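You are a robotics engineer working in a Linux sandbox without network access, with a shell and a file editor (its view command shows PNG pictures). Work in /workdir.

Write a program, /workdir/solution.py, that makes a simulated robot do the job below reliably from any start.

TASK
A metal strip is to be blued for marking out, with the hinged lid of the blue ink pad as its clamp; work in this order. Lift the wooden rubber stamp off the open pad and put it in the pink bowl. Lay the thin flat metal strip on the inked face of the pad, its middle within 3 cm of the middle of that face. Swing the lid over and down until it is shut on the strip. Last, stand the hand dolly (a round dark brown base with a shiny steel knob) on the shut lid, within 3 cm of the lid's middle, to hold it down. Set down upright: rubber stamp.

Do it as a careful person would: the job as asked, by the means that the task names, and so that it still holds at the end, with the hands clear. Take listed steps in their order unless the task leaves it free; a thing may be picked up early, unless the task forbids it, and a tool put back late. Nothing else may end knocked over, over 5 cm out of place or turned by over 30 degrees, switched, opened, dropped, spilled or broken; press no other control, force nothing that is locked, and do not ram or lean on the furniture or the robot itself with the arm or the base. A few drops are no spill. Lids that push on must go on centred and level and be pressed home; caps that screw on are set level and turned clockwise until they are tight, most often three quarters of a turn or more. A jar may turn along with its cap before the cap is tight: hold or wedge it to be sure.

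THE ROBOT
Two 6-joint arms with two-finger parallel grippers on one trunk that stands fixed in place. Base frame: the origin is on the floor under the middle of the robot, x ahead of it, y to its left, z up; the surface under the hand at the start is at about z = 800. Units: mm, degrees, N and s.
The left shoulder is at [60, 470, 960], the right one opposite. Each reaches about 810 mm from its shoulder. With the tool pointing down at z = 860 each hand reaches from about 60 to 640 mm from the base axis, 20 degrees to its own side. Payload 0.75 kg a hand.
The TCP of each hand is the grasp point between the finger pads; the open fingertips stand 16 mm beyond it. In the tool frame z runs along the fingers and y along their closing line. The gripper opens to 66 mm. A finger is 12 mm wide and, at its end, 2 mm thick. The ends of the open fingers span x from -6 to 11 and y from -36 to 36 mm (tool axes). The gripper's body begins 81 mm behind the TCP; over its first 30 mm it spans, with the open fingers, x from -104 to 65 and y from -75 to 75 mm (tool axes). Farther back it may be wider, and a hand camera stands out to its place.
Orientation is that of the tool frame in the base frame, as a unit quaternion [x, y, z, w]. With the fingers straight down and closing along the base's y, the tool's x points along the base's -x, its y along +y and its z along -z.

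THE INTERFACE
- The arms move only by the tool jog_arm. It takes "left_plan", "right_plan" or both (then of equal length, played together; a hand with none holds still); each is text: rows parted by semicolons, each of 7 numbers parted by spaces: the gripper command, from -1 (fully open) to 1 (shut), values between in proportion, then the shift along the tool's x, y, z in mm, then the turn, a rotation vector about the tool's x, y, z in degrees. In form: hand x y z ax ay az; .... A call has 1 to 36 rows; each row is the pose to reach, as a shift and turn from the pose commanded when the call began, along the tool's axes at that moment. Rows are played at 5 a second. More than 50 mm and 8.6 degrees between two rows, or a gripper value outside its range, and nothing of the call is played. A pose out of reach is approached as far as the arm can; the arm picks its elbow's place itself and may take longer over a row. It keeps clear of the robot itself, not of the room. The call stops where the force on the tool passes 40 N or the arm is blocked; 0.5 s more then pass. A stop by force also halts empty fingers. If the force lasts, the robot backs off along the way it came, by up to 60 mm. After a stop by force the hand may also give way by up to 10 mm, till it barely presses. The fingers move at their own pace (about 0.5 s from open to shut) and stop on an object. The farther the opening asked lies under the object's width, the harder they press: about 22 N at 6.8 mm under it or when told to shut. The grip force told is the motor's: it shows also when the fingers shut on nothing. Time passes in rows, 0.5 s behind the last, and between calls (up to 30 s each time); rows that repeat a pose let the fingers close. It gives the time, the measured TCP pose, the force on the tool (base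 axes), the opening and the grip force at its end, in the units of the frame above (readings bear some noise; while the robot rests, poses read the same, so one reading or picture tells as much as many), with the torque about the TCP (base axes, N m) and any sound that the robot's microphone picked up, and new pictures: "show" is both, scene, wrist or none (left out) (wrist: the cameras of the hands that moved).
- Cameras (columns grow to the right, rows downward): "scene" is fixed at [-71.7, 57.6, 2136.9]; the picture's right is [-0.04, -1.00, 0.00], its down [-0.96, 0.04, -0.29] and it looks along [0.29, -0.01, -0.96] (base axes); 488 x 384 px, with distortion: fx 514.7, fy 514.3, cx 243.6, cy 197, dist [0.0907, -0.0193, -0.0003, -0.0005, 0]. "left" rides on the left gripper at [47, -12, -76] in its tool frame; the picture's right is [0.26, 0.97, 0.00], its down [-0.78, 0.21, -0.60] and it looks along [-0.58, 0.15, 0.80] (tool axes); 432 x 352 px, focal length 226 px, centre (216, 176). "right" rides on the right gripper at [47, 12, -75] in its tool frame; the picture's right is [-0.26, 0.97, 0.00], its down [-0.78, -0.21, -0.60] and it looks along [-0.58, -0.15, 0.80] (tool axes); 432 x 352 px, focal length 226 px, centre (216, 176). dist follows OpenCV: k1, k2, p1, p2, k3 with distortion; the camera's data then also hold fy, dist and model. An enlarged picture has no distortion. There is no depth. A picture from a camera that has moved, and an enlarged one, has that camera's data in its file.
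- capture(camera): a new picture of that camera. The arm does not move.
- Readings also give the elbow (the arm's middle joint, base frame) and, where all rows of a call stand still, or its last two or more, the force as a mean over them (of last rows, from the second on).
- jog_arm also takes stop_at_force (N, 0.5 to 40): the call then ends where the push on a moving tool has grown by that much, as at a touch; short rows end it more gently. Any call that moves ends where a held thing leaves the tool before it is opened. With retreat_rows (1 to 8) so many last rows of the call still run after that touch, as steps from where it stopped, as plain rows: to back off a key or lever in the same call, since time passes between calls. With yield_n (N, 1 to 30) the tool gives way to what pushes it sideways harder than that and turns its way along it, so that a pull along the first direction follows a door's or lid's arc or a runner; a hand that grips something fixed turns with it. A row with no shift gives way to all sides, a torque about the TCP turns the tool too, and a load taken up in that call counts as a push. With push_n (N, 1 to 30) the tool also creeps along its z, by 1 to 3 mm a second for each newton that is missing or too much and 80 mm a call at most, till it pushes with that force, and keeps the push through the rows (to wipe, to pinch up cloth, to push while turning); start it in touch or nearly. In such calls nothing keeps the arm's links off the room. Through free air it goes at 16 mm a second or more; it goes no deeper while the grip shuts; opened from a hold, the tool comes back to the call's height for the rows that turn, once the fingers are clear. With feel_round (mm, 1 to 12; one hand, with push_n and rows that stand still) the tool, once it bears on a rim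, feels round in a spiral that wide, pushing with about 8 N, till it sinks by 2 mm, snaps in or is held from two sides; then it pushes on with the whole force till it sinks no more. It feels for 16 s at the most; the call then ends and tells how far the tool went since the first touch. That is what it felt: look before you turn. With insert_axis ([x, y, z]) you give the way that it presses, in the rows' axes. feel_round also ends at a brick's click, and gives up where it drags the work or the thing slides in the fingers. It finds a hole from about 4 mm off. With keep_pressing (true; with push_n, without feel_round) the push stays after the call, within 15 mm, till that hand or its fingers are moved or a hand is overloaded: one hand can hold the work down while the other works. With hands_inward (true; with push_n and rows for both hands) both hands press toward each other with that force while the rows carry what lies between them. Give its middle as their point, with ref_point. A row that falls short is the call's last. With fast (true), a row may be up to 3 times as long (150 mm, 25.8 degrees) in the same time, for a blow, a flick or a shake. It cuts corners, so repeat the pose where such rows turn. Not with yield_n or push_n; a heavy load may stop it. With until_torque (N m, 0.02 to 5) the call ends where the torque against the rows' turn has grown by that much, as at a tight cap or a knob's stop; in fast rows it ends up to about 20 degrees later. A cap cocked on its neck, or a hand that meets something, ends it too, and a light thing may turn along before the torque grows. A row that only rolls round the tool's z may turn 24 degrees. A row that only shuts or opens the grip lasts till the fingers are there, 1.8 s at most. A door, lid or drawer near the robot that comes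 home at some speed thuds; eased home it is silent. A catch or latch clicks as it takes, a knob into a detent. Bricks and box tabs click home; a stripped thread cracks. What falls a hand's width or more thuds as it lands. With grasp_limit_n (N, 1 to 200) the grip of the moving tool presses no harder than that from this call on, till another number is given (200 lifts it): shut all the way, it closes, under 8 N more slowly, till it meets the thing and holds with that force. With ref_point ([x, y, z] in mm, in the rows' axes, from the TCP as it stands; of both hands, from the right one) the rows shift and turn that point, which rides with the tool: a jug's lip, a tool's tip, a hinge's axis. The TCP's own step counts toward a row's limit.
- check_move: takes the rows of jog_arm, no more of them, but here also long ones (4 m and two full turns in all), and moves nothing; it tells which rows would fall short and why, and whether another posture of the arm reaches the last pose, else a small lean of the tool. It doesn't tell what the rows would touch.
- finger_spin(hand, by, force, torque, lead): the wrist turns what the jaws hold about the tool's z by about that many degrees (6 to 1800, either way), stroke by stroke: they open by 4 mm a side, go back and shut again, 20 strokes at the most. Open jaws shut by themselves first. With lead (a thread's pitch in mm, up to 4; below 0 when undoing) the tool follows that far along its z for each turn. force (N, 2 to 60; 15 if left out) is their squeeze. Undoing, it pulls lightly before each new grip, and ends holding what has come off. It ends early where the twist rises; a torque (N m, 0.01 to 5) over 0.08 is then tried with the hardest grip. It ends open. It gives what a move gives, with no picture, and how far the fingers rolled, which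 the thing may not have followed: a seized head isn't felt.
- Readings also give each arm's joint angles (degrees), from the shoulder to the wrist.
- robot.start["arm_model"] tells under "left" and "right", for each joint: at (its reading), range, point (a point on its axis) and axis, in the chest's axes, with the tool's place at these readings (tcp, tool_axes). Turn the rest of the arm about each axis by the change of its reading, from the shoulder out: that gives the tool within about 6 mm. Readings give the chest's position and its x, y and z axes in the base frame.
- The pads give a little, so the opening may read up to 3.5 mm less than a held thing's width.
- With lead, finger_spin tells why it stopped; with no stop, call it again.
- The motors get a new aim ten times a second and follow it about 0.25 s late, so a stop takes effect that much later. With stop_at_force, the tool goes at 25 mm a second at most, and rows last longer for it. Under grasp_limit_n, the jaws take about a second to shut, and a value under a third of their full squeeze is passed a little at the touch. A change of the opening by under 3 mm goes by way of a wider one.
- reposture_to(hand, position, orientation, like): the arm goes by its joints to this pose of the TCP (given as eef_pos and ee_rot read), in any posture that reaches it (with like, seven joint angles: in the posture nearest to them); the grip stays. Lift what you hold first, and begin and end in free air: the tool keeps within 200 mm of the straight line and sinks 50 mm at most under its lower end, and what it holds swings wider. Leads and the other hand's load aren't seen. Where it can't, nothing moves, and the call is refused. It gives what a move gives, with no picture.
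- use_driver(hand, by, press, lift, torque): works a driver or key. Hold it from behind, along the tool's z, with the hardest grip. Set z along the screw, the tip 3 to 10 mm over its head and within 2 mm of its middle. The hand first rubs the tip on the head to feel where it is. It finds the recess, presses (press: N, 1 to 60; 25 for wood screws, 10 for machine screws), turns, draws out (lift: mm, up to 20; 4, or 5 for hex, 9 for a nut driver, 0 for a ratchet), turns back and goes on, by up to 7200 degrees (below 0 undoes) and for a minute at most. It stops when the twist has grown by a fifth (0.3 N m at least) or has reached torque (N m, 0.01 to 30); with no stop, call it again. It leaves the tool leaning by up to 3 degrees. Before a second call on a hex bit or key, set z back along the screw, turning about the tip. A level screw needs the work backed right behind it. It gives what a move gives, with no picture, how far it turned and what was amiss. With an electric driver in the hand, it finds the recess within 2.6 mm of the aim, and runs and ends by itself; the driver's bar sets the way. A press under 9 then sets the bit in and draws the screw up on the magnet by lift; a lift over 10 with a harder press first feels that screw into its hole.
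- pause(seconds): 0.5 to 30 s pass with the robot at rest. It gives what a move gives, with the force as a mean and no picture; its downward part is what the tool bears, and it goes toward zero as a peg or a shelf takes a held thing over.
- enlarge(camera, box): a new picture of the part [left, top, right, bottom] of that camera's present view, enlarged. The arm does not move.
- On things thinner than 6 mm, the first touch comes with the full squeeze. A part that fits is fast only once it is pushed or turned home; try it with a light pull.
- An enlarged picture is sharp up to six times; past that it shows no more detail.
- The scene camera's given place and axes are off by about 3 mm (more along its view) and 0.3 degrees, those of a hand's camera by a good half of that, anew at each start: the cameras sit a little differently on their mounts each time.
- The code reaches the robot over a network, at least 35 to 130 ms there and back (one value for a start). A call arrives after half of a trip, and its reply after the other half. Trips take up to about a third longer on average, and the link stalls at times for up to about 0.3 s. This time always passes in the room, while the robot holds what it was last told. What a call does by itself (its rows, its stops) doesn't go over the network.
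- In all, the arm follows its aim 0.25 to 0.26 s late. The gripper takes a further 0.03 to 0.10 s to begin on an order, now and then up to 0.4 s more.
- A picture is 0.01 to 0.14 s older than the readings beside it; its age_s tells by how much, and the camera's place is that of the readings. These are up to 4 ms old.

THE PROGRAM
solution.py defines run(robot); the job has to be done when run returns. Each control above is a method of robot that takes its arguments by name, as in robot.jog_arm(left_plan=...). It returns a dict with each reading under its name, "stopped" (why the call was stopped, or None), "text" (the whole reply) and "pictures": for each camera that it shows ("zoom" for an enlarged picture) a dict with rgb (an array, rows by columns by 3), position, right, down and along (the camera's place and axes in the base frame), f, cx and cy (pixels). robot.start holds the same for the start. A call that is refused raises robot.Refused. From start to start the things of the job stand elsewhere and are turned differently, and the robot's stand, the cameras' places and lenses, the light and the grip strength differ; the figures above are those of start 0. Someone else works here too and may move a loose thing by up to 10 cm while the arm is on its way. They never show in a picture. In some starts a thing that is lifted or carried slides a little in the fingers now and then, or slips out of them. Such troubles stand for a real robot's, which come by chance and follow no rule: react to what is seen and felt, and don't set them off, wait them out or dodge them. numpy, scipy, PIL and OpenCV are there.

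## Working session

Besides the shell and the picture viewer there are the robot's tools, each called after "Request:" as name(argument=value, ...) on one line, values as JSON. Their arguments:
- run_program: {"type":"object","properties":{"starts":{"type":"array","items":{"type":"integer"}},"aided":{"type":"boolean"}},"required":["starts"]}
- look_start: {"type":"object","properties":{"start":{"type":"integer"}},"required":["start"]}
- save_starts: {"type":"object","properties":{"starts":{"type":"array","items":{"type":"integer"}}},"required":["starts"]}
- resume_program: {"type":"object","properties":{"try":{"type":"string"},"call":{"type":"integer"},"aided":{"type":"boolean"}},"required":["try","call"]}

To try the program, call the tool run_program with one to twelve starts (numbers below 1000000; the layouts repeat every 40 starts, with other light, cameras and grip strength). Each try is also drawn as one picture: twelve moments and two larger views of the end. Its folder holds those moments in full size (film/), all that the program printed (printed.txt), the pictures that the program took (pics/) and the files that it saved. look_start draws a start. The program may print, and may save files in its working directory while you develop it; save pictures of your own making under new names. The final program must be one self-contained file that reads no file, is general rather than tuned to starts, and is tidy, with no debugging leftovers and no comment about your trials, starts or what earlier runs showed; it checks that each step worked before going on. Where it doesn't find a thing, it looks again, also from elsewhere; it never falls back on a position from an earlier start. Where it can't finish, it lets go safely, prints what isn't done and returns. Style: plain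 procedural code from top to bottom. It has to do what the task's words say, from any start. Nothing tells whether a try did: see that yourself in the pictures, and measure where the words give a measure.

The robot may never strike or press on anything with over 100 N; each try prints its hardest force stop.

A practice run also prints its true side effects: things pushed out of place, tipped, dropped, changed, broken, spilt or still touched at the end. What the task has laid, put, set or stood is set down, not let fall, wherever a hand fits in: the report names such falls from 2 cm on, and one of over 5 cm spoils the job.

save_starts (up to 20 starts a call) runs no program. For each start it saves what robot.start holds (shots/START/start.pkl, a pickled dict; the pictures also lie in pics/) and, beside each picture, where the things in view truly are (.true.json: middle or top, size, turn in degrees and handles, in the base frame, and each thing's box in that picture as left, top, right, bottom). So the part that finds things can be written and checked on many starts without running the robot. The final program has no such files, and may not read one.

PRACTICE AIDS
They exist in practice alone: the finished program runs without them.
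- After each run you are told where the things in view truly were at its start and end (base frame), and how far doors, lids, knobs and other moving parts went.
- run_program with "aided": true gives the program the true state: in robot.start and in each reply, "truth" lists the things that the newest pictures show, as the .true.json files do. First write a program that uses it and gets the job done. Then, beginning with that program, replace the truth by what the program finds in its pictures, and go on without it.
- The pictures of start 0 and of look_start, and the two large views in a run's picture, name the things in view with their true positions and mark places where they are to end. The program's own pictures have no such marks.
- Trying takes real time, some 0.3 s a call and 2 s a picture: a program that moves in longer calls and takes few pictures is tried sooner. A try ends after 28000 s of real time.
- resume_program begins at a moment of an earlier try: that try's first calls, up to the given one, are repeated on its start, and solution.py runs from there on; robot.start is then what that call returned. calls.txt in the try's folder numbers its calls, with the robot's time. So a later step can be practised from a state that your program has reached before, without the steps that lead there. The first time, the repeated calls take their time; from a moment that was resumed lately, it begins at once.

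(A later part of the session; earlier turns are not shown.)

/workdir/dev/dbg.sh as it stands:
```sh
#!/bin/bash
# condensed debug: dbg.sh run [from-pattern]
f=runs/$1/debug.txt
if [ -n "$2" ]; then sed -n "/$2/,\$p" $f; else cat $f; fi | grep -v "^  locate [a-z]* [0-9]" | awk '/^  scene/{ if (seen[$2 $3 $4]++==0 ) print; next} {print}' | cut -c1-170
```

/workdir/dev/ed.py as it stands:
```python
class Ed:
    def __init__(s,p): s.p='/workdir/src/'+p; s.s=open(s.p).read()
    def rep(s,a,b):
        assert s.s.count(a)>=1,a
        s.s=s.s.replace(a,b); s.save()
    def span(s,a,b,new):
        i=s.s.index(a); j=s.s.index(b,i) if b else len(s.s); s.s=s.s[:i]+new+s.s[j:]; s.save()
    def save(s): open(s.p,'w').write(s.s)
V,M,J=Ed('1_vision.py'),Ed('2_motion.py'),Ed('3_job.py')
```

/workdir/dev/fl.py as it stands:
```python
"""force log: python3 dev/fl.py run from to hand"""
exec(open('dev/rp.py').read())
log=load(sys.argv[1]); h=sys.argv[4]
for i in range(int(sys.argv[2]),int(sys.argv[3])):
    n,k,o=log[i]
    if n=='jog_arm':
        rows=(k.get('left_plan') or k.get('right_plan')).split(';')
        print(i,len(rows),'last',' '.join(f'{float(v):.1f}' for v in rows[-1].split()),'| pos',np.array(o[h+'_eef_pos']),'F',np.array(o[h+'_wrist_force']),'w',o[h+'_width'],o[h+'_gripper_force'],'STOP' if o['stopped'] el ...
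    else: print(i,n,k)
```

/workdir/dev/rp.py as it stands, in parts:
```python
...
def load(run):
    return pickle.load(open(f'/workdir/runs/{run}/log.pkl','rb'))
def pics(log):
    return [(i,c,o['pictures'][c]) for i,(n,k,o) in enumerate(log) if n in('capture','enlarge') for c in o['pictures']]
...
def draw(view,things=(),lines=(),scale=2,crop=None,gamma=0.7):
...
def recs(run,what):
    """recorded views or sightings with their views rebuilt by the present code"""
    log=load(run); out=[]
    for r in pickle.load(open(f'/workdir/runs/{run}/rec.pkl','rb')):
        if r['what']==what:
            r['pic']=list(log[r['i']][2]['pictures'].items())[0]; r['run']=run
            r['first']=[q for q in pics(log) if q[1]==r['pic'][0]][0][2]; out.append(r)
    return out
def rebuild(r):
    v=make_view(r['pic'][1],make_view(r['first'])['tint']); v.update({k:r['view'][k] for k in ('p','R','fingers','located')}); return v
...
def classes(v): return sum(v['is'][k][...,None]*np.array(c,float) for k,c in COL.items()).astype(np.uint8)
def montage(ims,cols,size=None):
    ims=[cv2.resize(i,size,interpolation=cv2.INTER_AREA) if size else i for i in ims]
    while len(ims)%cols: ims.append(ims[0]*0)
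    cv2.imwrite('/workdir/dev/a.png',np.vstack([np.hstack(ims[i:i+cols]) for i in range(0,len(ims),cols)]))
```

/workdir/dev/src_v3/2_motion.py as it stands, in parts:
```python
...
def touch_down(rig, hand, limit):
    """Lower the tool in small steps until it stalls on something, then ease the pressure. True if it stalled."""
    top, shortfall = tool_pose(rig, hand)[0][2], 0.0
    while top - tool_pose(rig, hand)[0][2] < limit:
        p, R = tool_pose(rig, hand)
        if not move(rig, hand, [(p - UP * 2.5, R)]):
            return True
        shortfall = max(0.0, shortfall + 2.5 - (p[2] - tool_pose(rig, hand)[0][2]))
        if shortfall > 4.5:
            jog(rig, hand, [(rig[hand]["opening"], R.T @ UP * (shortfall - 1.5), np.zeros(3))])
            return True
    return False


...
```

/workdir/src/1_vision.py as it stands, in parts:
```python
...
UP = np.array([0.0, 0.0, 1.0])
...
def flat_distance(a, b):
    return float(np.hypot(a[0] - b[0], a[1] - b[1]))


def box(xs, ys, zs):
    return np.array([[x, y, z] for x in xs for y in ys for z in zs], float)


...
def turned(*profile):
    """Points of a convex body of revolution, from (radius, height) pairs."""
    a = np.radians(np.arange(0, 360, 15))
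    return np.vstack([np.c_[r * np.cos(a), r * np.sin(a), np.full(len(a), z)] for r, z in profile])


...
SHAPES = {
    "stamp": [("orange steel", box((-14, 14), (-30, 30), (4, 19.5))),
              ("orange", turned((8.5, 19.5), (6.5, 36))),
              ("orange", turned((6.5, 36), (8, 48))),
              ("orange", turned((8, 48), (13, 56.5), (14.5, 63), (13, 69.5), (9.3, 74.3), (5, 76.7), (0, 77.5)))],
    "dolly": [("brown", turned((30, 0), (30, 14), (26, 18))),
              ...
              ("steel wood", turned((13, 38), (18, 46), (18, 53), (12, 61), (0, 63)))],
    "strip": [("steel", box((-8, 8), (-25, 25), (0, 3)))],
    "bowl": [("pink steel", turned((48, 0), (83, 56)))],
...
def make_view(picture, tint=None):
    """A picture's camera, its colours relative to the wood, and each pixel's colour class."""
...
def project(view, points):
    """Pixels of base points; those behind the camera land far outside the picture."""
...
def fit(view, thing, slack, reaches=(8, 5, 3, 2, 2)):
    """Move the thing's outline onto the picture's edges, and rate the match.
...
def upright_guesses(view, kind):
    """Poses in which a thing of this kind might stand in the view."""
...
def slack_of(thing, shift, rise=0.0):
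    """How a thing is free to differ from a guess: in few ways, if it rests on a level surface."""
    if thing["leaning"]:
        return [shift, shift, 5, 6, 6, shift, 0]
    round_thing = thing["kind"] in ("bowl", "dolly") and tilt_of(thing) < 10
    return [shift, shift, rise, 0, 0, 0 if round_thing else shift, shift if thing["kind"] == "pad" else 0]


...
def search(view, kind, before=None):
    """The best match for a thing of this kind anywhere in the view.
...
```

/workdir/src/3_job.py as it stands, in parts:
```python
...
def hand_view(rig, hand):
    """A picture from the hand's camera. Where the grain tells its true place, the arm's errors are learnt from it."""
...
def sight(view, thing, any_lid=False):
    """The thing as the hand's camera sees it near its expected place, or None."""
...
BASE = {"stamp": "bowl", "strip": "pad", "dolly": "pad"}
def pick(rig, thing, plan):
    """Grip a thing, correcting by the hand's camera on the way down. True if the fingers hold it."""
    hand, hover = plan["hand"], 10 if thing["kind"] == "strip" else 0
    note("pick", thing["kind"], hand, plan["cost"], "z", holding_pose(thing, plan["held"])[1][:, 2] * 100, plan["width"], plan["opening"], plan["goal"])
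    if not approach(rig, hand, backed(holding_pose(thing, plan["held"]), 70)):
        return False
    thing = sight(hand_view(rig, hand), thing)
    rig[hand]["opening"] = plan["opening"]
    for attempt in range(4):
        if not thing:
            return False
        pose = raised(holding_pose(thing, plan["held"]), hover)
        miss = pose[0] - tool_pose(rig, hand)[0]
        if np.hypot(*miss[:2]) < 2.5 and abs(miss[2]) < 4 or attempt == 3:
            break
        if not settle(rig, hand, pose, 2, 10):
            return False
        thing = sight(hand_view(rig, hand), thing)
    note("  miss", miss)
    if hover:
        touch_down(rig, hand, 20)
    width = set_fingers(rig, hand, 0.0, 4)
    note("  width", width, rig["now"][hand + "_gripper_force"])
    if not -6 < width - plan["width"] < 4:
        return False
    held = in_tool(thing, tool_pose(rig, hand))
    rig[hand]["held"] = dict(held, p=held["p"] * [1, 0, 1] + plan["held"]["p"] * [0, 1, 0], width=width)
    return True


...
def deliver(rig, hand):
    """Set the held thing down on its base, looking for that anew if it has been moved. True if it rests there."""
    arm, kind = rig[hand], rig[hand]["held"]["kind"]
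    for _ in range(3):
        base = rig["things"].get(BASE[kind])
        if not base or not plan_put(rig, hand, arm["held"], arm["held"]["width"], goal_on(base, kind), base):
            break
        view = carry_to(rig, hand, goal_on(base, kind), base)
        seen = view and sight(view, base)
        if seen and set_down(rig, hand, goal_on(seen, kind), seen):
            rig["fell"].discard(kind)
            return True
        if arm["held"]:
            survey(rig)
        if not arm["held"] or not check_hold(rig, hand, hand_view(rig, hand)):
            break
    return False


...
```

```bash
cd /workdir; for s in 146 86 145 118 98; do echo "== $s"; dev/dbg.sh 026_start$s | grep -v "scene [bsd][ot][wal]\|sight [sd]\|  miss\|  width" | cut -c1-150; done
```

```text
== 146
  scene pad [572.  -49.2 800. ] -0.1 120.02 0.99
  scene strip [652.  178.7 800. ] -0.1 0.0 1.0
STEP stamp 1 clock 5.8
pick stamp right 40.0 z [ 49.2  41.3 -76.6] 28.0 54.0 [ 705.9 -227.6  804. ]
  hold [3.3 0.1 5. ] [-1.2  1.   0.5] 0.85 28.1
  hold [ 2.1 -0.1  6.6] [0.8 1.1 0.8] 0.73 28.1
  sight bowl [-0.7 -2.1  0.6] [ 0.  0. -0.] 0.79
  touch True [-0.8  2.8 -1.4] tilt 0.6
  scene pad [572.4 -50.4 800. ] 0.2 120.36 1.0
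  scene strip [651.9 178.6 800. ] -0.2 0.0 1.0
STEP strip 1 clock 41.9
pick strip left 83.2 z [ 74.3  -0.3 -66.9] 50.0 66.0 [572.4 -50.4 813. ]
  scene pad [572.4 -50.3 800. ] 0.3 120.32 1.0
  scene strip [652.  178.6 800. ] -0.1 0.0 1.0
STEP strip 2 clock 76.4
pick strip left 96.2 z [ 46.9  -0.1 -88.3] 50.0 66.0 [572.4 -50.3 813. ]
  hold [ 7.8  1.2 20.8] [-0.1  8.3 -0.2] 0.98 48.8
  hold [10.4  1.  21.7] [ 0.2 -3.2  0.1] 0.98 48.8
  sight pad [ 0.3 -1.5 -1.2] [ 0.  -0.  -0.2] 0.9 120.32 122.47
  touch True [ 0.9 -1.  -1.5] tilt 19.0
  scene pad [572.3 -50.4 800. ] 0.2 120.64 1.0
  scene strip [568.2 -50.8 813. ] -27.4 0.0 1.0
STEP lid 1 clock 122.6
lid hook_path right 70.3 z [ 31.2  62.1 -71.9] x [ 25.2 -78.4 -56.7] 66.4 
  sight pad [-0.3 -0.9 -0.6] [-0.  -0.  -1.1] 0.83 120.64 121.87
  sight pad [0.7 3.2 0.1] [-0.   0.  -0.3] 0.85 121.87 120.9
  end True False [-2.4 -0.2  0.4] 
  scene pad [570.5 -50.4 800. ] -0.1 88.62 1.0
  scene strip [566.5 -50.9 813. ] -27.9 0.0 1.0
STEP lid 2 clock 149.8
lid push_path right 53.3 z [ 61.7  32.  -71.9] x [-75.9   0.1 -65.1] 49.4 
  sight pad [ 2.2  1.4 -0.2] [ 0.   0.  -0.1] 0.68 88.62 83.29
  sight pad [-1.8 -1.3 -0.8] [-0.   0.   0.1] 0.8 83.29 85.17
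  end True True [ 1.8  1.3 -1.3] 
  sight pad [-0.4 -1.2 -2.3] [-0.   0.   0.5] 0.95 0.0 1.49
  scene pad [569.4 -50.  800. ] -0.2 17.36 0.99
STEP dolly 1 clock 180.4
pick dolly right 36.4 z [ 42.4  20.1 -88.3] 36.0 62.0 [569.4 -50.  819. ]
  hold [ 3.1 -0.6  5.6] [0.3 2.7 1.7] 0.77 34.2
  hold [2.8 0.4 5.3] [ 1.6 -1.2  0. ] 0.79 34.2
  sight pad [-2.4 -1.6 -1. ] [-0.  -0.   2.9] 0.59 17.36 3.72
!! 147 heard: thud
  touch True [-0.6  0.6 -1. ] tilt 0.7
  scene pad [569.5 -50.  800. ] -0.2 16.83 0.99
== 86
  scene pad [632.5 148.3 800. ] -0.2 120.09 0.91
  scene strip [620.8 284.5 800. ] 0.1 0.0 1.0
STEP stamp 1 clock 6.0
  around bowl [550.4 -66.2 800. ] 0.01
  around bowl None 0.0
  around bowl [591.5 -80.4 800. ] 0.85
pick stamp left 74.0 z [ 40.7 -23.3 -88.3] 28.0 54.0 [400.   0. 800.]
  hold [1.3 0.7 4.6] [0.7 0.2 0.8] 0.78 26.3
  hold [0.7 1.4 5. ] [-0.1 -1.1  0.5] 0.56 26.3
  touch True [2.1 1.  1.6] tilt 0.5
  scene pad [633.2 149.3 800. ] -0.6 120.39 0.91
STEP stamp 2 clock 49.8
  around bowl [551.4 -66.  800. ] 0.01
  around bowl None 0.0
  around bowl [591.5 -80.4 800. ] 0.85
pick stamp right 32.0 z [ 31.3  42.7 -84.8] 28.0 54.0 [591.5 -80.4 804. ]
  hold [-0.3  1.7  1.5] [ 4.5 -1.7 -1.6] 0.8 24.8
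  hold [2.6 3.9 1.8] [ 1.4 -3.9 -3.5] 0.8 24.8
  sight bowl [ 0.6 -0.   0.8] [0. 0. 0.] 0.81
  touch True [ 2.4  0.7 -2.4] tilt 0.6
  scene strip [620.8 284.4 800. ] 0.1 0.0 1.0
STEP strip 1 clock 87.9
pick strip left 40.3 z [  0.1 -46.9 -88.3] 16.0 42.0 [633.2 149.3 813. ]
  hold [ 7.7  3.  21.2] [1.8 0.8 0.3] 0.95 14.9
  hold [ 7.2  1.8 20.6] [ 0.1  0.  -1.8] 0.92 14.9
  sight pad [-0.6  0.1 -0.9] [ 0.   0.  -0.2] 0.95 120.39 125.67
  touch True [ 1.6 -2.2  1.6] tilt 0.4
  scene pad [628.9 147.7 800. ] -0.9 122.79 0.91
  scene strip [630.7 148.9 813. ] 41.6 0.0 1.0
STEP lid 1 clock 121.4
lid hook_path left 84.8 z [ 48.1 -42.6 -76.6] x [ 24.   90.4 -35.3] 57.5 
  sight pad [-0.7  0.3 -1.2] [-0.   0.   1.6] 0.92 122.79 123.06
  locate left None [0. 0. 0.] [-3.7  8.3  5.5] [-3.3  1.6  3. ]
  sight pad [ 0.3 -1.4  0.7] [ 0.  -0.  -1.3] 0.86 123.06 124.94
  end True False [-0.9  1.5 -2.7] 
  scene pad [620.7 148.3 800. ] -1.5 92.76 0.87
  scene strip [622.3 149.4 813. ] 40.8 0.0 1.0
STEP lid 2 clock 148.8
lid push_path left 55.9 z [ 55.7 -32.  -76.6] x [-80.4   2.1 -59.4] 53.6 
  sight pad [ 3.3 -1.  -0.5] [-0.   0.   0.3] 0.72 92.76 89.54
  sight pad [-2.2  1.6 -0.6] [0.  0.  0.1] 0.84 89.54 92.06
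  end True True [ 1.6 -0.9  2.5] 
  sight pad [-5.6  2.1 -1.1] [-0.   0.  -0.8] 0.91 0.0 2.28
  scene pad [618.4 150.8 800. ] -1.6 0.0 1.0
STEP dolly 1 clock 180.1
pick dolly left 24.0 z [ 31.7 -25.5 -91.4] 36.0 62.0 [618.4 150.8 819. ]
  hold [0.3 1.8 3.9] [1.9 1.9 1.5] 0.78 32.8
  hold [-0.3  1.8  3.8] [ 0.9 -0.3  0. ] 0.78 32.6
  sight pad [-2.5 -1.2 -0.4] [ 0.  0. -1.] 0.81 0.0 1.46
  touch True [ 1.2 -0.5 -1.3] tilt 0.4
  scene pad [618.4 150.9 800. ] -1.6 0.0 0.99
== 145
  scene pad [346.9 100.3 800. ] -0.3 120.03 1.0
  scene strip [308.6 302.6 800. ] 0.0 0.0 1.0
STEP stamp 1 clock 6.1
pick stamp right 24.0 z [ 17.7  36.6 -91.4] 28.0 54.0 [515.7 -56.7 804. ]
  hold [5.7 1.3 4.2] [ 0.1 -0.9 -0.7] 0.84 27.8
  hold [5.3 1.  5.8] [ 3.3 -1.5 -0.3] 0.83 27.8
  sight bowl [-0.9 -2.   0.2] [ 0. -0. -0.] 0.81
  touch True [1.4 0.5 0.1] tilt 0.7
  scene pad [346.7 100.6 800. ] -0.3 120.22 1.0
STEP strip 1 clock 44.5
pick strip left 4.0 z [   0.   -0. -100.] 16.0 42.0 [346.7 100.6 813. ]
!! stopped 51 stopped in row 2 (left hand): the force on the tool passed its limit at 40 N (the readings are from after the stop); the commanded pose 
  hold [ 2.8 -1.  18.2] [-0.1  1.4 -0.3] 0.91 14.9
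  hold [ 3.3 -0.9 17.5] [ 0.2 -0.3 -0. ] 0.91 14.9
  sight pad [-0.   0.4 -0.6] [0.  0.  0.3] 0.85 120.22 126.2
  touch True [ 1.6 -1.5  1.5] tilt 0.3
  scene pad [350.3 101.  800. ] -0.3 121.68 0.87
  scene strip [345.5  99.8 813. ] 17.4 0.0 1.0
STEP lid 1 clock 84.5
lid hook_path left 0.0 z [   0.   -0. -100.] x [  0.6 100.   -0. ] 90.0 
  sight pad [-0.2  1.4 -0.7] [-0.   0.   0.7] 0.85 121.68 121.75
  sight pad [-0.2 -1.  -1.4] [ 0.   0.  -0.2] 0.9 121.75 122.53
  end True False [-1.3  0.9  1.4] 
  scene pad [349.3 100.8 800. ] -0.1 85.65 0.99
  scene strip [345.1  99.7 813. ] 17.3 0.0 1.0
STEP lid 2 clock 109.5
lid push_path left 0.0 z [   0.   -0. -100.] x [-100.     0.2   -0. ] 90.0 
  sight pad [-0.1 -0.2 -0.6] [-0.   0.   0.1] 0.85 85.65 84.78
  sight pad [ 1.3  0.3 -0.9] [-0.  0. -0.] 0.91 84.78 83.93
  end True True [ 1.4 -1.9 -1.6] 
  sight pad [ 1.2  0.1 -1.6] [0.  0.  0.1] 0.94 0.0 1.64
  scene pad [349.7 101.5 800. ] -0.1 0.0 1.0
STEP dolly 1 clock 140.7
pick dolly left 12.1 z [  8.7 -18.9 -97.8] 36.0 62.0 [349.7 101.5 819. ]
  hold [ 3.9 -0.9  2.8] [ 0.3 -1.   1.5] 0.86 33.8
  hold [ 4.4 -0.4  1.6] [-0.1 -0.6  1.6] 0.92 33.8
  sight pad [ 0.3 -1.1 -0.4] [-0.  -0.   0.6] 0.83 0.0 0.0
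!! 121 heard: thud
  touch True [2.9 0.8 0.7] tilt 1.1
  scene pad [349.8 101.3 800. ] -0.1 0.0 1.0
== 118
  scene pad [565.5  51.4 800. ] 0.1 119.27 0.88
  scene strip [497.7 118.3 800. ] 0.1 0.0 1.0
STEP stamp 1 clock 5.8
pick stamp right 49.8 z [ 51.2  53.8 -66.9] 28.0 54.0 [ 704.6 -155.9  804. ]
  hold [ 9.7 -1.  10.8] [-1.9 -0.2 -2.6] 0.85 28.1
  hold [ 9.7 -1.8 11.2] [ 0.6 -0.6  0.6] 0.75 28.1
  sight bowl [ 2.5 -1.4 -0.5] [-0. -0.  0.] 0.78
  touch True [ 1.8  1.7 -0.2] tilt 1.1
  scene pad [566.   50.6 800. ] 0.2 119.88 0.88
STEP strip 1 clock 43.7
pick strip left 39.5 z [  0.  -40.7 -91.4] 16.0 42.0 [566.   50.6 813. ]
  scene strip [432.1  54.8 800. ] -20.1 0.0 1.0
STEP strip 2 clock 65.4
pick strip left 33.8 z [-16.2 -44.1 -88.3] 16.0 42.0 [566.   50.6 813. ]
  hold [10.  -1.  21.1] [-0.1  0.1  0.9] 0.96 14.9
  hold [10.7 -0.3 18.9] [-1.5  0.5  0.1] 0.94 14.9
  sight pad [ 0.8 -1.  -1.9] [0.  0.  0.2] 0.89 119.84 124.57
  touch True [ 0.4 -2.5  1. ] tilt 0.8
  scene pad [562.9  51.9 800. ] 0.4 121.24 0.89
  scene strip [563.   50.5 813. ] 30.2 0.0 1.0
STEP lid 1 clock 104.8
lid hook_path left 60.5 z [ 30.7 -62.3 -71.9] x [-23.7 -78.2  57.6] 67.2 
  sight pad [ 0.4 -0.2 -2.3] [ 0.   0.  -0.1] 0.92 121.24 123.37
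  sight pad [-0.1  0.4  0.3] [0.  0.  0.1] 0.94 123.37 123.12
  end True False [ 0.4 -1.1  2.7] 
  scene pad [561.  52. 800.] 0.8 88.21 0.9
  scene strip [561.3  50.5 813. ] -149.4 0.0 1.0
STEP lid 2 clock 135.1
lid push_path left 46.4 z [ 49.4 -41.2 -76.6] x [-84.3  -1.2 -53.7] 57.5 
  sight pad [ 0.7 -1.3 -0.1] [-0.   0.   0.2] 0.69 88.21 87.88
  sight pad [-1.3  0.6 -0.4] [-0.  0.  0.] 0.78 87.88 89.38
  end True True [ 1.  -0.4 -0.4] 
  sight pad [-1.3  1.  -1.6] [-0.   0.  -0.8] 0.95 0.0 1.0
  scene pad [557.8  52.5 800. ] 0.2 6.6 0.99
STEP dolly 1 clock 167.5
pick dolly left 53.9 z [ 33.9 -60.6 -71.9] 36.0 62.0 [557.8  52.5 819. ]
  hold [ 0.6 -2.2  4.8] [-1.8  3.   1.5] 0.64 34.0
  hold [-0.7 -1.7  4.9] [ 0.7  0.4 -0.8] 0.61 34.0
  sight pad [-0.  1. -0.] [0. 0. 0.] 0.32 6.6 1.24
  scene pad [557.7  52.5 800. ] 0.2 6.81 0.99
  locate left None [0. 0. 0.] [3.7 1.6 1.8] [ 1.3 -1.1 -0.9]
  hold [0.3 1.8 6.1] [ 2.5 -1.  -1.1] 0.61 33.8
!! 144 left hand out of reach, approached as far as the arm can: row 12 (row 12: the arm can't take that pose from this posture; short by 15.0 mm and 
  hold [-0.2  0.3  6.6] [0.7 0.9 0.9] 0.63 33.8
  sight pad [ 1.5 -1.7 -0.7] [0.  0.  0.8] 0.77 6.81 0.0
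  touch True [ 2.  -0.4 -0.2] tilt 0.5
  scene pad [557.6  52.5 800. ] 0.1 6.64 0.99
== 98
  scene pad [555.   52.7 800. ] -0.3 119.8 0.84
  scene strip [486.6  74.1 800. ] 0.1 0.0 1.0
STEP stamp 1 clock 5.7
pick stamp right 52.0 z [ 50.5  54.5 -66.9] 28.0 54.0 [ 640.3 -184.7  804. ]
  hold [4.2 1.  3.6] [-0.9 -0.4 -1.2] 0.79 28.0
  locate right None [0. 0. 0.] [ 2.3 -2.4 -2.5] [-1.   1.   0.1]
  hold [3.4 1.  5. ] [1.2 1.  1.5] 0.71 28.0
  sight bowl [-0.2  0.3 -0.2] [0. 0. 0.] 0.8
  touch True [ 1.  -1.2 -1.2] tilt 0.5
  scene pad [555.8  51.8 800. ] -0.1 120.5 0.84
  scene strip [486.7  74.1 800. ] -0.0 0.0 1.0
STEP strip 1 clock 45.0
pick strip left 53.0 z [ 40.7  -0.  -91.4] 50.0 66.0 [555.8  51.8 813. ]
  hold [ 8.3 -0.8 19.5] [-1.4  7.  -1. ] 0.98 48.8
  hold [ 8.7 -1.2 19.2] [ 0.3  0.3 -0.2] 0.96 48.8
  sight pad [-0.2  0.2 -1. ] [ 0.  -0.   0.4] 0.94 120.5 124.12
  touch True [3.7 0.2 1.1] tilt 0.6
  scene pad [555.2  51.5 800. ] 0.2 121.3 0.84
  scene strip [551.7  55.7 813. ] 159.9 0.0 1.0
STEP lid 1 clock 80.3
lid hook_path left 54.3 z [ 28.  -57.9 -76.6] x [ 19.5  81.5 -54.5] 70.1 
  sight pad [ 0.   1.4 -0.6] [0.  0.  0.8] 0.87 121.3 122.39
  locate left None [0. 0. 0.] [-1.1  0.9  0.3] [ 1.3 -1.4 -3.1]
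  sight pad [ 0.2 -2.4 -1.4] [ 0.   0.  -0.6] 0.83 122.39 121.72
  end True False [ 0.1 -0.9  3.2] 
  scene pad [551.7  51.4 800. ] 1.3 86.56 1.0
  scene strip [548.7  55.7 813. ] -19.1 0.0 1.0
STEP lid 2 clock 109.7
lid push_path left 39.6 z [ 39.2 -50.9 -76.6] x [-89.5  -2.  -44.5] 63.6 
  sight pad [-0.1 -0.7 -0.3] [-0.   0.   0.1] 0.79 86.56 85.82
  sight pad [ 0.8  1.7 -1.5] [0.  0.  0.2] 0.86 85.82 86.02
  end True True [ 2.7 -0.2 -1.2] 
  sight pad [ 0.4  1.1 -1.6] [ 0.   0.  -0.7] 0.95 0.0 0.67
  scene pad [550.2  52.4 800. ] 0.6 9.0 1.0
STEP dolly 1 clock 141.6
pick dolly left 24.9 z [ 22.  -34.2 -91.4] 36.0 62.0 [550.2  52.4 819. ]
  hold [ 0.9 -0.9  5. ] [ 0.1  1.9 -2. ] 0.86 34.4
  hold [ 0.5 -0.8  4.5] [-0.4 -0.5  0.1] 0.81 34.4
  sight pad [ 0.5 -0.5 -0.7] [-0.   0.   0.9] 0.81 9.0 0.0
  touch True [ 2.2 -2.2 -1.5] tilt 1.3
  scene pad [550.7  52.5 800. ] 0.7 0.0 1.0
```

View /workdir/runs/026_start86/film.png

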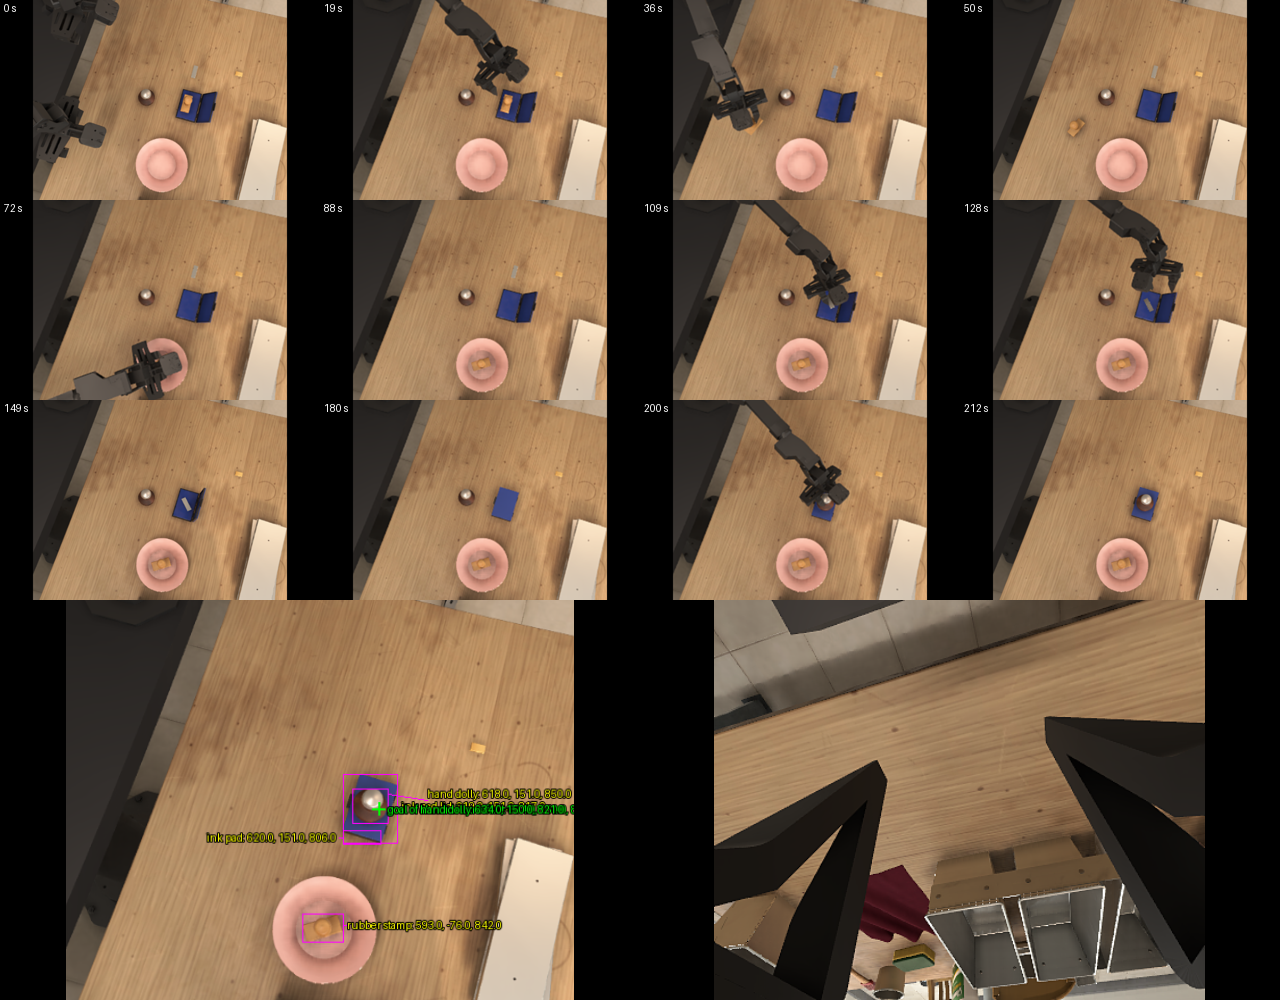

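```bash
cd /workdir; sed -n '/STEP strip 1/,/STEP strip 2/p' runs/026_start146/debug.txt | cut -c1-150 | grep -v scene; python3 dev/fl.py 026_start145 43 54 left; grep -m3 "scene bowl" runs/026_start86/debug.txt; cat > /tmp/v7.py <<'EOF'
exec(open('dev/rp.py').read())
note=lambda *a:0
ims=[]
P=pics(load('026_start86')); v=make_view(P[0][2]); G=upright_guesses(v,'bowl'); print([g['p'] for g in G]); b=search(v,'bowl'); print(b['p'],b['match'])
ims+=[cv2.resize(draw(v,G+[b],scale=1),(432,352)),cv2.resize(classes(v),(432,352))]
R=[r for r in recs('026_start118','sight') if r['thing']['kind']=='pad'][-2:]
for r in R: ims.append(draw(rebuild(r),[r['thing']],scale=1))
R=[r for r in recs('026_start146','sight') if r['thing']['kind']=='strip'][:2]
for r in R: ims.append(draw(rebuild(r),[r['seen'] or r['thing']],scale=1))
montage(ims,3)
EOF
python3 /tmp/v7.py
```

```text
STEP strip 1 clock 41.9
pick strip left 83.2 z [ 74.3  -0.3 -66.9] 50.0 66.0 [572.4 -50.4 813. ]
  locate left 311 [ 4.7 -0.9  3.6] [ 4.7 -0.9  3.6] [ 5.3 -1.2  2.8]
  locate left 187 [ 1.5 -1.2 -0.4] [  8.2 -10.4   5.9] [ 3.7 -2.2  0.7]
  sight strip [ 3.  -0.2 -0. ] [ 0.   0.  -0.2] 0.98
  locate left 27 [-0.9 -0.7 -1.5] [  5.8 -11.4   2.8] [ 4.  -1.4  0.5]
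  sight strip [ 6.5 -0.7 -1.6] [ 0.   0.  -0.3] 0.83
  locate left 39 [ 0.3  0.  -1.1] [  5.8 -11.5   1.3] [ 4.  -1.4  0.4]
  sight strip [ 5.4 -0.8 -3. ] [0.  0.  0.2] 0.94
  locate left 33 [1.1 0.2 0.6] [  6.8 -11.1   1.9] [ 4.  -1.6  0.4]
  sight strip [ 6.7 -0.8 -3.3] [0. 0. 0.] 0.94
  miss [ 6.1 -2.1 -5. ]
  width 0.0 19.3
STEP strip 2 clock 76.4
43 capture {'camera': 'left'}
44 1 last -0.3 -0.0 -0.0 2.5 0.0 -0.0 0.0 | pos [309.7 297.5 822.2] F [ 2.3 -3.   6.9] w 42.0 0.2 
45 1 last -0.3 -0.0 -0.0 2.5 0.0 -0.0 0.0 | pos [309.6 297.3 819.6] F [ 0.8 -2.6  6.3] w 42.0 0.1 
46 1 last -0.3 -0.0 -0.0 2.5 0.0 -0.0 0.0 | pos [309.7 297.4 817.5] F [ 2.1 -3.1  7.2] w 42.0 0.0 
47 1 last -0.3 -0.0 -0.0 2.5 0.0 -0.0 0.0 | pos [310.  297.5 816.2] F [ 3.3 -4.  16.2] w 42.2 0.9 
48 1 last -0.3 -0.0 -0.0 2.5 0.0 -0.0 0.0 | pos [310.3 297.5 816.1] F [ 2.8 -2.9 22.8] w 42.7 2.4 
49 1 last -0.3 -0.0 -0.0 2.5 0.0 -0.0 0.0 | pos [310.6 297.7 816.1] F [ 0.1  0.2 33.8] w 43.0 3.8 
50 1 last -0.3 -0.0 0.0 -5.3 0.0 0.0 0.0 | pos [310.4 297.7 816.1] F [ 0.7 -0.2 17.1] w 42.7 2.8 
51 5 last 1.0 0.0 0.0 0.0 0.0 0.0 0.0 | pos [307.9 297.3 816.2] F [ 2.9 -2.7  0.7] w 28.1 0.0 STOP
52 2 last 1.0 0.0 0.0 0.0 0.0 0.0 0.0 | pos [307.5 297.4 816.2] F [-4.   3.4  0.4] w 14.9 32.9 
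53 4 last 1.0 -4.4 7.2 -32.2 -1.6 -1.1 -0.0 | pos [310.6 295.6 839.7] F [ -0.8   1.6 -10.2] w 14.9 33.0 
  scene bowl [595.  -78.3 800. ] 0.0 0.0 0.68
  scene bowl [594.9 -78.3 800. ] -0.0 0.0 0.68
  scene bowl [596.3 -77.3 800. ] 0.0 0.0 0.68
[array([594., -81., 800.])]
[594.9 -78.8 800. ] 0.9874385071784069
```

View /workdir/dev/a.png

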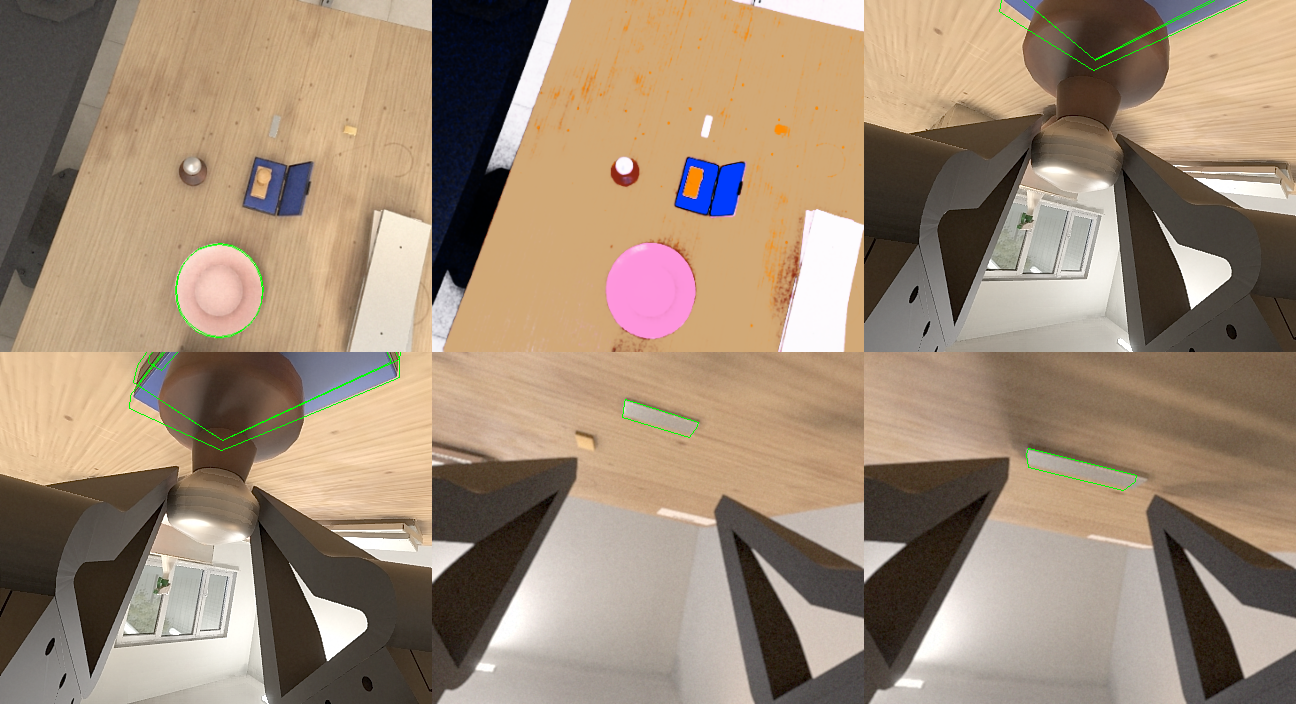

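```bash
cd /workdir; python3 dev/fl.py 026_start146 36 60 left | cut -c1-130; cat > /tmp/v8.py <<'EOF'
exec(open('dev/rp.py').read())
note=lambda *a:0
ims=[]
R=[r for r in recs('026_start146','sight') if r['thing']['kind']=='strip'][:4]
for r in R[1:]: ims.append(draw(rebuild(r),[r['seen'],R[0]['thing']],scale=1)); print(r['i'],r['view']['p'],r['seen']['p'],(r['seen']['p']-r['view']['p'])@r['view']['R'])
montage(ims,3)
EOF
python3 /tmp/v8.py
```

```text
36 16 last -1.0 -342.6 -292.7 96.5 -0.9 -31.6 0.5 | pos [588.9 179.5 943. ] F [-17.4  12.3  -3.6] w 66.1 0.1 
37 capture {'camera': 'left'}
38 6 last -1.0 45.9 6.1 63.0 4.8 -14.6 -2.0 | pos [587.5 186.5 871.7] F [ 2.1 -1.8  4.9] w 66.1 0.0 
39 capture {'camera': 'left'}
40 8 last -1.0 -7.4 7.1 72.0 -0.2 -0.4 -0.3 | pos [640.1 188.  819. ] F [-15.9   9.3   6. ] w 66.1 0.1 
41 1 last -1.0 -17.2 1.5 -16.3 -0.3 -1.2 -0.6 | pos [640.1 190.4 821.4] F [ 15.8 -10.2  -9.1] w 66.1 0.1 
42 capture {'camera': 'left'}
43 1 last -1.0 11.3 -1.2 20.1 0.4 0.6 0.4 | pos [647.5 187.2 821.9] F [-15.1   8.9   5.5] w 66.1 0.1 
44 1 last -1.0 0.8 4.5 0.3 -0.9 0.4 0.2 | pos [648.7 189.7 819.2] F [-15.1   8.    5.4] w 66.1 0.0 
45 1 last -1.0 -18.9 -4.6 -17.2 1.5 -2.1 -0.3 | pos [648.6 190.  822.4] F [ 17.1 -13.1  -8.6] w 66.1 0.0 
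46 capture {'camera': 'left'}
47 1 last -1.0 17.8 3.3 19.4 -1.7 1.9 0.0 | pos [652.4 189.4 820.7] F [-16.3  10.2   4.4] w 66.1 0.1 
48 capture {'camera': 'left'}
49 1 last -1.0 0.6 -1.8 1.7 0.6 -0.4 0.1 | pos [654.1 188.7 820.5] F [-8.4  5.3  6.4] w 66.1 0.0 
50 1 last -1.0 1.9 0.2 1.7 -0.0 0.0 0.0 | pos [654.2 189.  817.3] F [-7.9  4.6  6.1] w 66.1 0.1 
51 1 last -1.0 1.8 0.2 1.7 0.0 -0.0 0.0 | pos [654.3 188.6 816.2] F [-11.    7.7   6.2] w 65.9 0.2 
52 1 last -1.0 1.9 0.2 1.7 -0.0 0.0 0.0 | pos [654.8 188.2 815.9] F [-16.3  10.2  10.4] w 66.1 0.0 
53 1 last -1.0 -3.0 -0.0 -2.6 0.0 0.0 0.0 | pos [654.9 188.1 816.3] F [-11.8   6.7   5.6] w 66.1 0.0 
54 5 last 1.0 0.0 0.0 0.0 0.0 0.0 0.0 | pos [656.  187.7 816.5] F [ 3.1 -2.1  3.1] w 0.0 19.3 
55 5 last 0.8 0.0 0.0 0.0 0.0 0.0 0.0 | pos [655.7 187.3 816. ] F [-1.1 -0.8  3.4] w 6.3 0.1 
56 5 last 0.8 -35.8 -6.8 -70.7 0.3 -0.9 -0.3 | pos [625.2 189.1 868.2] F [ 17.1 -11.4  -5.7] w 6.3 0.0 
57 17 last -1.0 124.7 255.2 -398.9 3.3 43.8 0.9 | pos [ 254.1  462.8 1044. ] F [ 9.1 -0.4  4.7] w 66.1 0.1 
58 capture {'camera': 'scene'}
59 enlarge {'camera': 'scene', 'box': [102, 162, 354, 360]}
42 [557.5 167.3 839. ] [661.5 177.7 798.4] [  0.6 -28.5 108.5]
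46 [566.3 168.4 837.6] [666.8 176.9 795.4] [  1.3 -32.1 104.6]
48 [571.7 167.2 837.2] [673.5 176.1 792. ] [  0.7 -35.2 106. ]
```

View /workdir/dev/a.png

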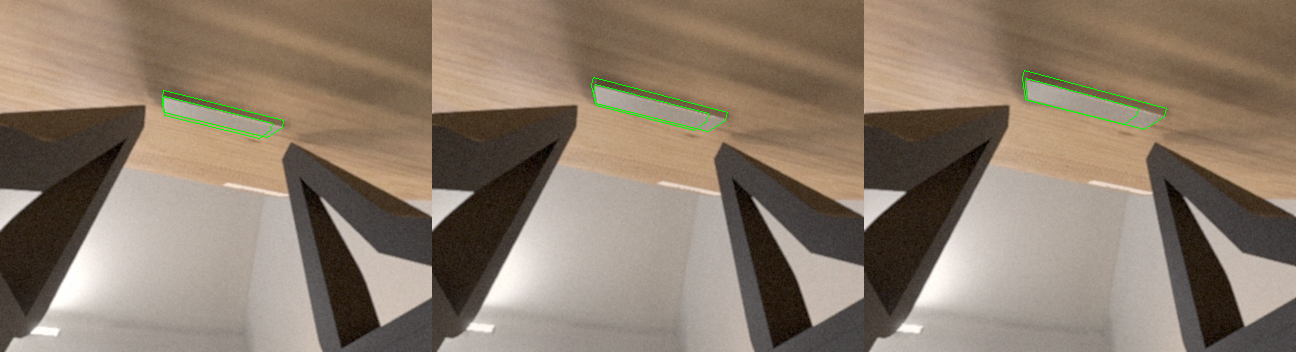

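```bash
cd /workdir; cat > dev/ea.py <<'EOF'
"""refit recorded sightings of a kind, each from the survey's position: ea.py kind [runs]"""
exec(open('dev/rp.py').read())
note=lambda *a:0
import os
kind=sys.argv[1]
runs=sys.argv[2:] or [d for d in sorted(os.listdir('runs')) if os.path.exists(f'runs/{d}/rec.pkl') and d>='024']
A=[]
for run in runs:
    out=[]; W={r['i']:r for r in pickle.load(open(f'runs/{run}/rec.pkl','rb')) if r['what']=='view'}
    for r in recs(run,'sight'):
        if r['thing']['kind']!=kind: continue
        t=W[r['i']]['things'][kind]; s=sight(rebuild(r),t)
        out.append(f"{s['match']:.2f}{np.round(s['p']-t['p']).astype(int)}" if s else 'None')
        if s: A.append([s['match'],np.linalg.norm(s['p']-t['p'])])
    if out and len(sys.argv)>2: print(run,*out)
print(len(A),np.percentile(np.array(A)[:,0]*100,[0,10,50]),np.percentile(np.array(A)[:,1],[50,90,100]))
EOF
python3 dev/ea.py strip; cat > /tmp/e10.py <<'EOF'
exec(open('/workdir/dev/ed.py').read())
V.rep('box((-8, 8), (-25, 25), (0, 3))','box((-8, 8), (-25, 25), (2.8, 3))')
M.rep('R.T @ UP * (shortfall - 1.5)','R.T @ UP * (shortfall + 0.5)')
J.rep('''    thing = sight(hand_view(rig, hand), thing)
    rig[hand]["opening"]''','''    thing = first = sight(hand_view(rig, hand), thing)
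    rig[hand]["opening"]''')
J.rep('''        thing = sight(hand_view(rig, hand), thing)
    note("  miss"''','''        thing = sight(hand_view(rig, hand), first)
    note("  miss"''')
J.rep('''    for _ in range(3):
        base = rig["things"].get(BASE[kind])
''','''    before = None
    for _ in range(3):
        base = rig["things"].get(BASE[kind])
''')
J.rep('''        seen = view and sight(view, base)
''','''        unmoved = before and flat_distance(base["p"], before["p"]) < 5
        seen, before = view and (sight(view, base) or unmoved and base), base
''')
EOF
python3 /tmp/e10.py; python3 dev/ea.py strip;  python3 dev/ea.py strip 026_start146 024_start114 024_start106 026_start118
cat > /tmp/cb.py <<'EOF'
exec(open('dev/rp.py').read())
note=lambda *a:0
import os
runs=[d for d in sorted(os.listdir('runs')) if d[:3] in('024','026')]
D=[]
for run in runs:
    P=pics(load(run)); w=make_view(P[0][2]); b=search(w,'bowl'); zs=[make_view(p,w['tint']) for i,c,p in P[1:4] if c=='zoom']
    v=min(zs,key=lambda v:np.linalg.norm(project(v,b['p'])-[244,192])); D.append((v,b))
    D+=[(rebuild(r),r['thing']) for r in recs(run,'sight') if r['thing']['kind']=='bowl']
for r0,r1,h in ((48,83,56),(48,82,56),(48,81,56),(48,84,56),(48,82,54),(44,82,56),(52,82,56)):
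    SHAPES['bowl']=[('pink steel',turned((r0,0),(r1,h)))]
    m=np.array([fit(v,t,slack_of(t,8,1.5*bool(v['fingers'])))['match'] for v,t in D]); z=np.array([not v['fingers'] for v,t in D])
    print(r0,r1,h,np.percentile(m[z]*100,[0,25,50]),np.percentile(m[~z]*100,[0,25,50]))
EOF
python3 /tmp/cb.py
```

```text
52 [69.1 85.5 99.1] [2.2 7.6 9.4]
52 [83.3 98.3 99.9] [1.  2.1 2.7]
026_start146 1.00[-2  0  1] 0.99[-2  0  1] 0.98[-1  0  0] 0.99[0 1 0] 1.00[-1  0  1] 1.00[-2  0  1]
024_start114 1.00[0 1 0] 0.99[ 0 -1  0] 0.99[1 0 0]
024_start106 1.00[-1 -1  0] None 1.00[0 0 0] 1.00[ 0 -1  0] 1.00[0 0 0]
026_start118 1.00[0 1 0] None 1.00[0 1 0] 1.00[ 0  0 -1] 1.00[ 0  0 -1]
17 [98.3 98.6 99.7] [0.9 2.  2.6]
48 83 56 [68.  80.2 92. ] [75.3 77.5 79.6]
48 82 56 [51.2 54.6 60.2] [75.4 78.  79.6]
48 81 56 [44.  46.1 49.1] [75.4 77.8 78.8]
48 84 56 [ 94.9 100.  100. ] [75.2 77.7 79.2]
48 82 54 [49.4 52.5 57.3] [72.5 77.4 79.1]
44 82 56 [51.2 54.6 60.2] [75.4 78.  79.6]
52 82 56 [51.2 54.6 60.2] [75.4 78.  79.6]
```

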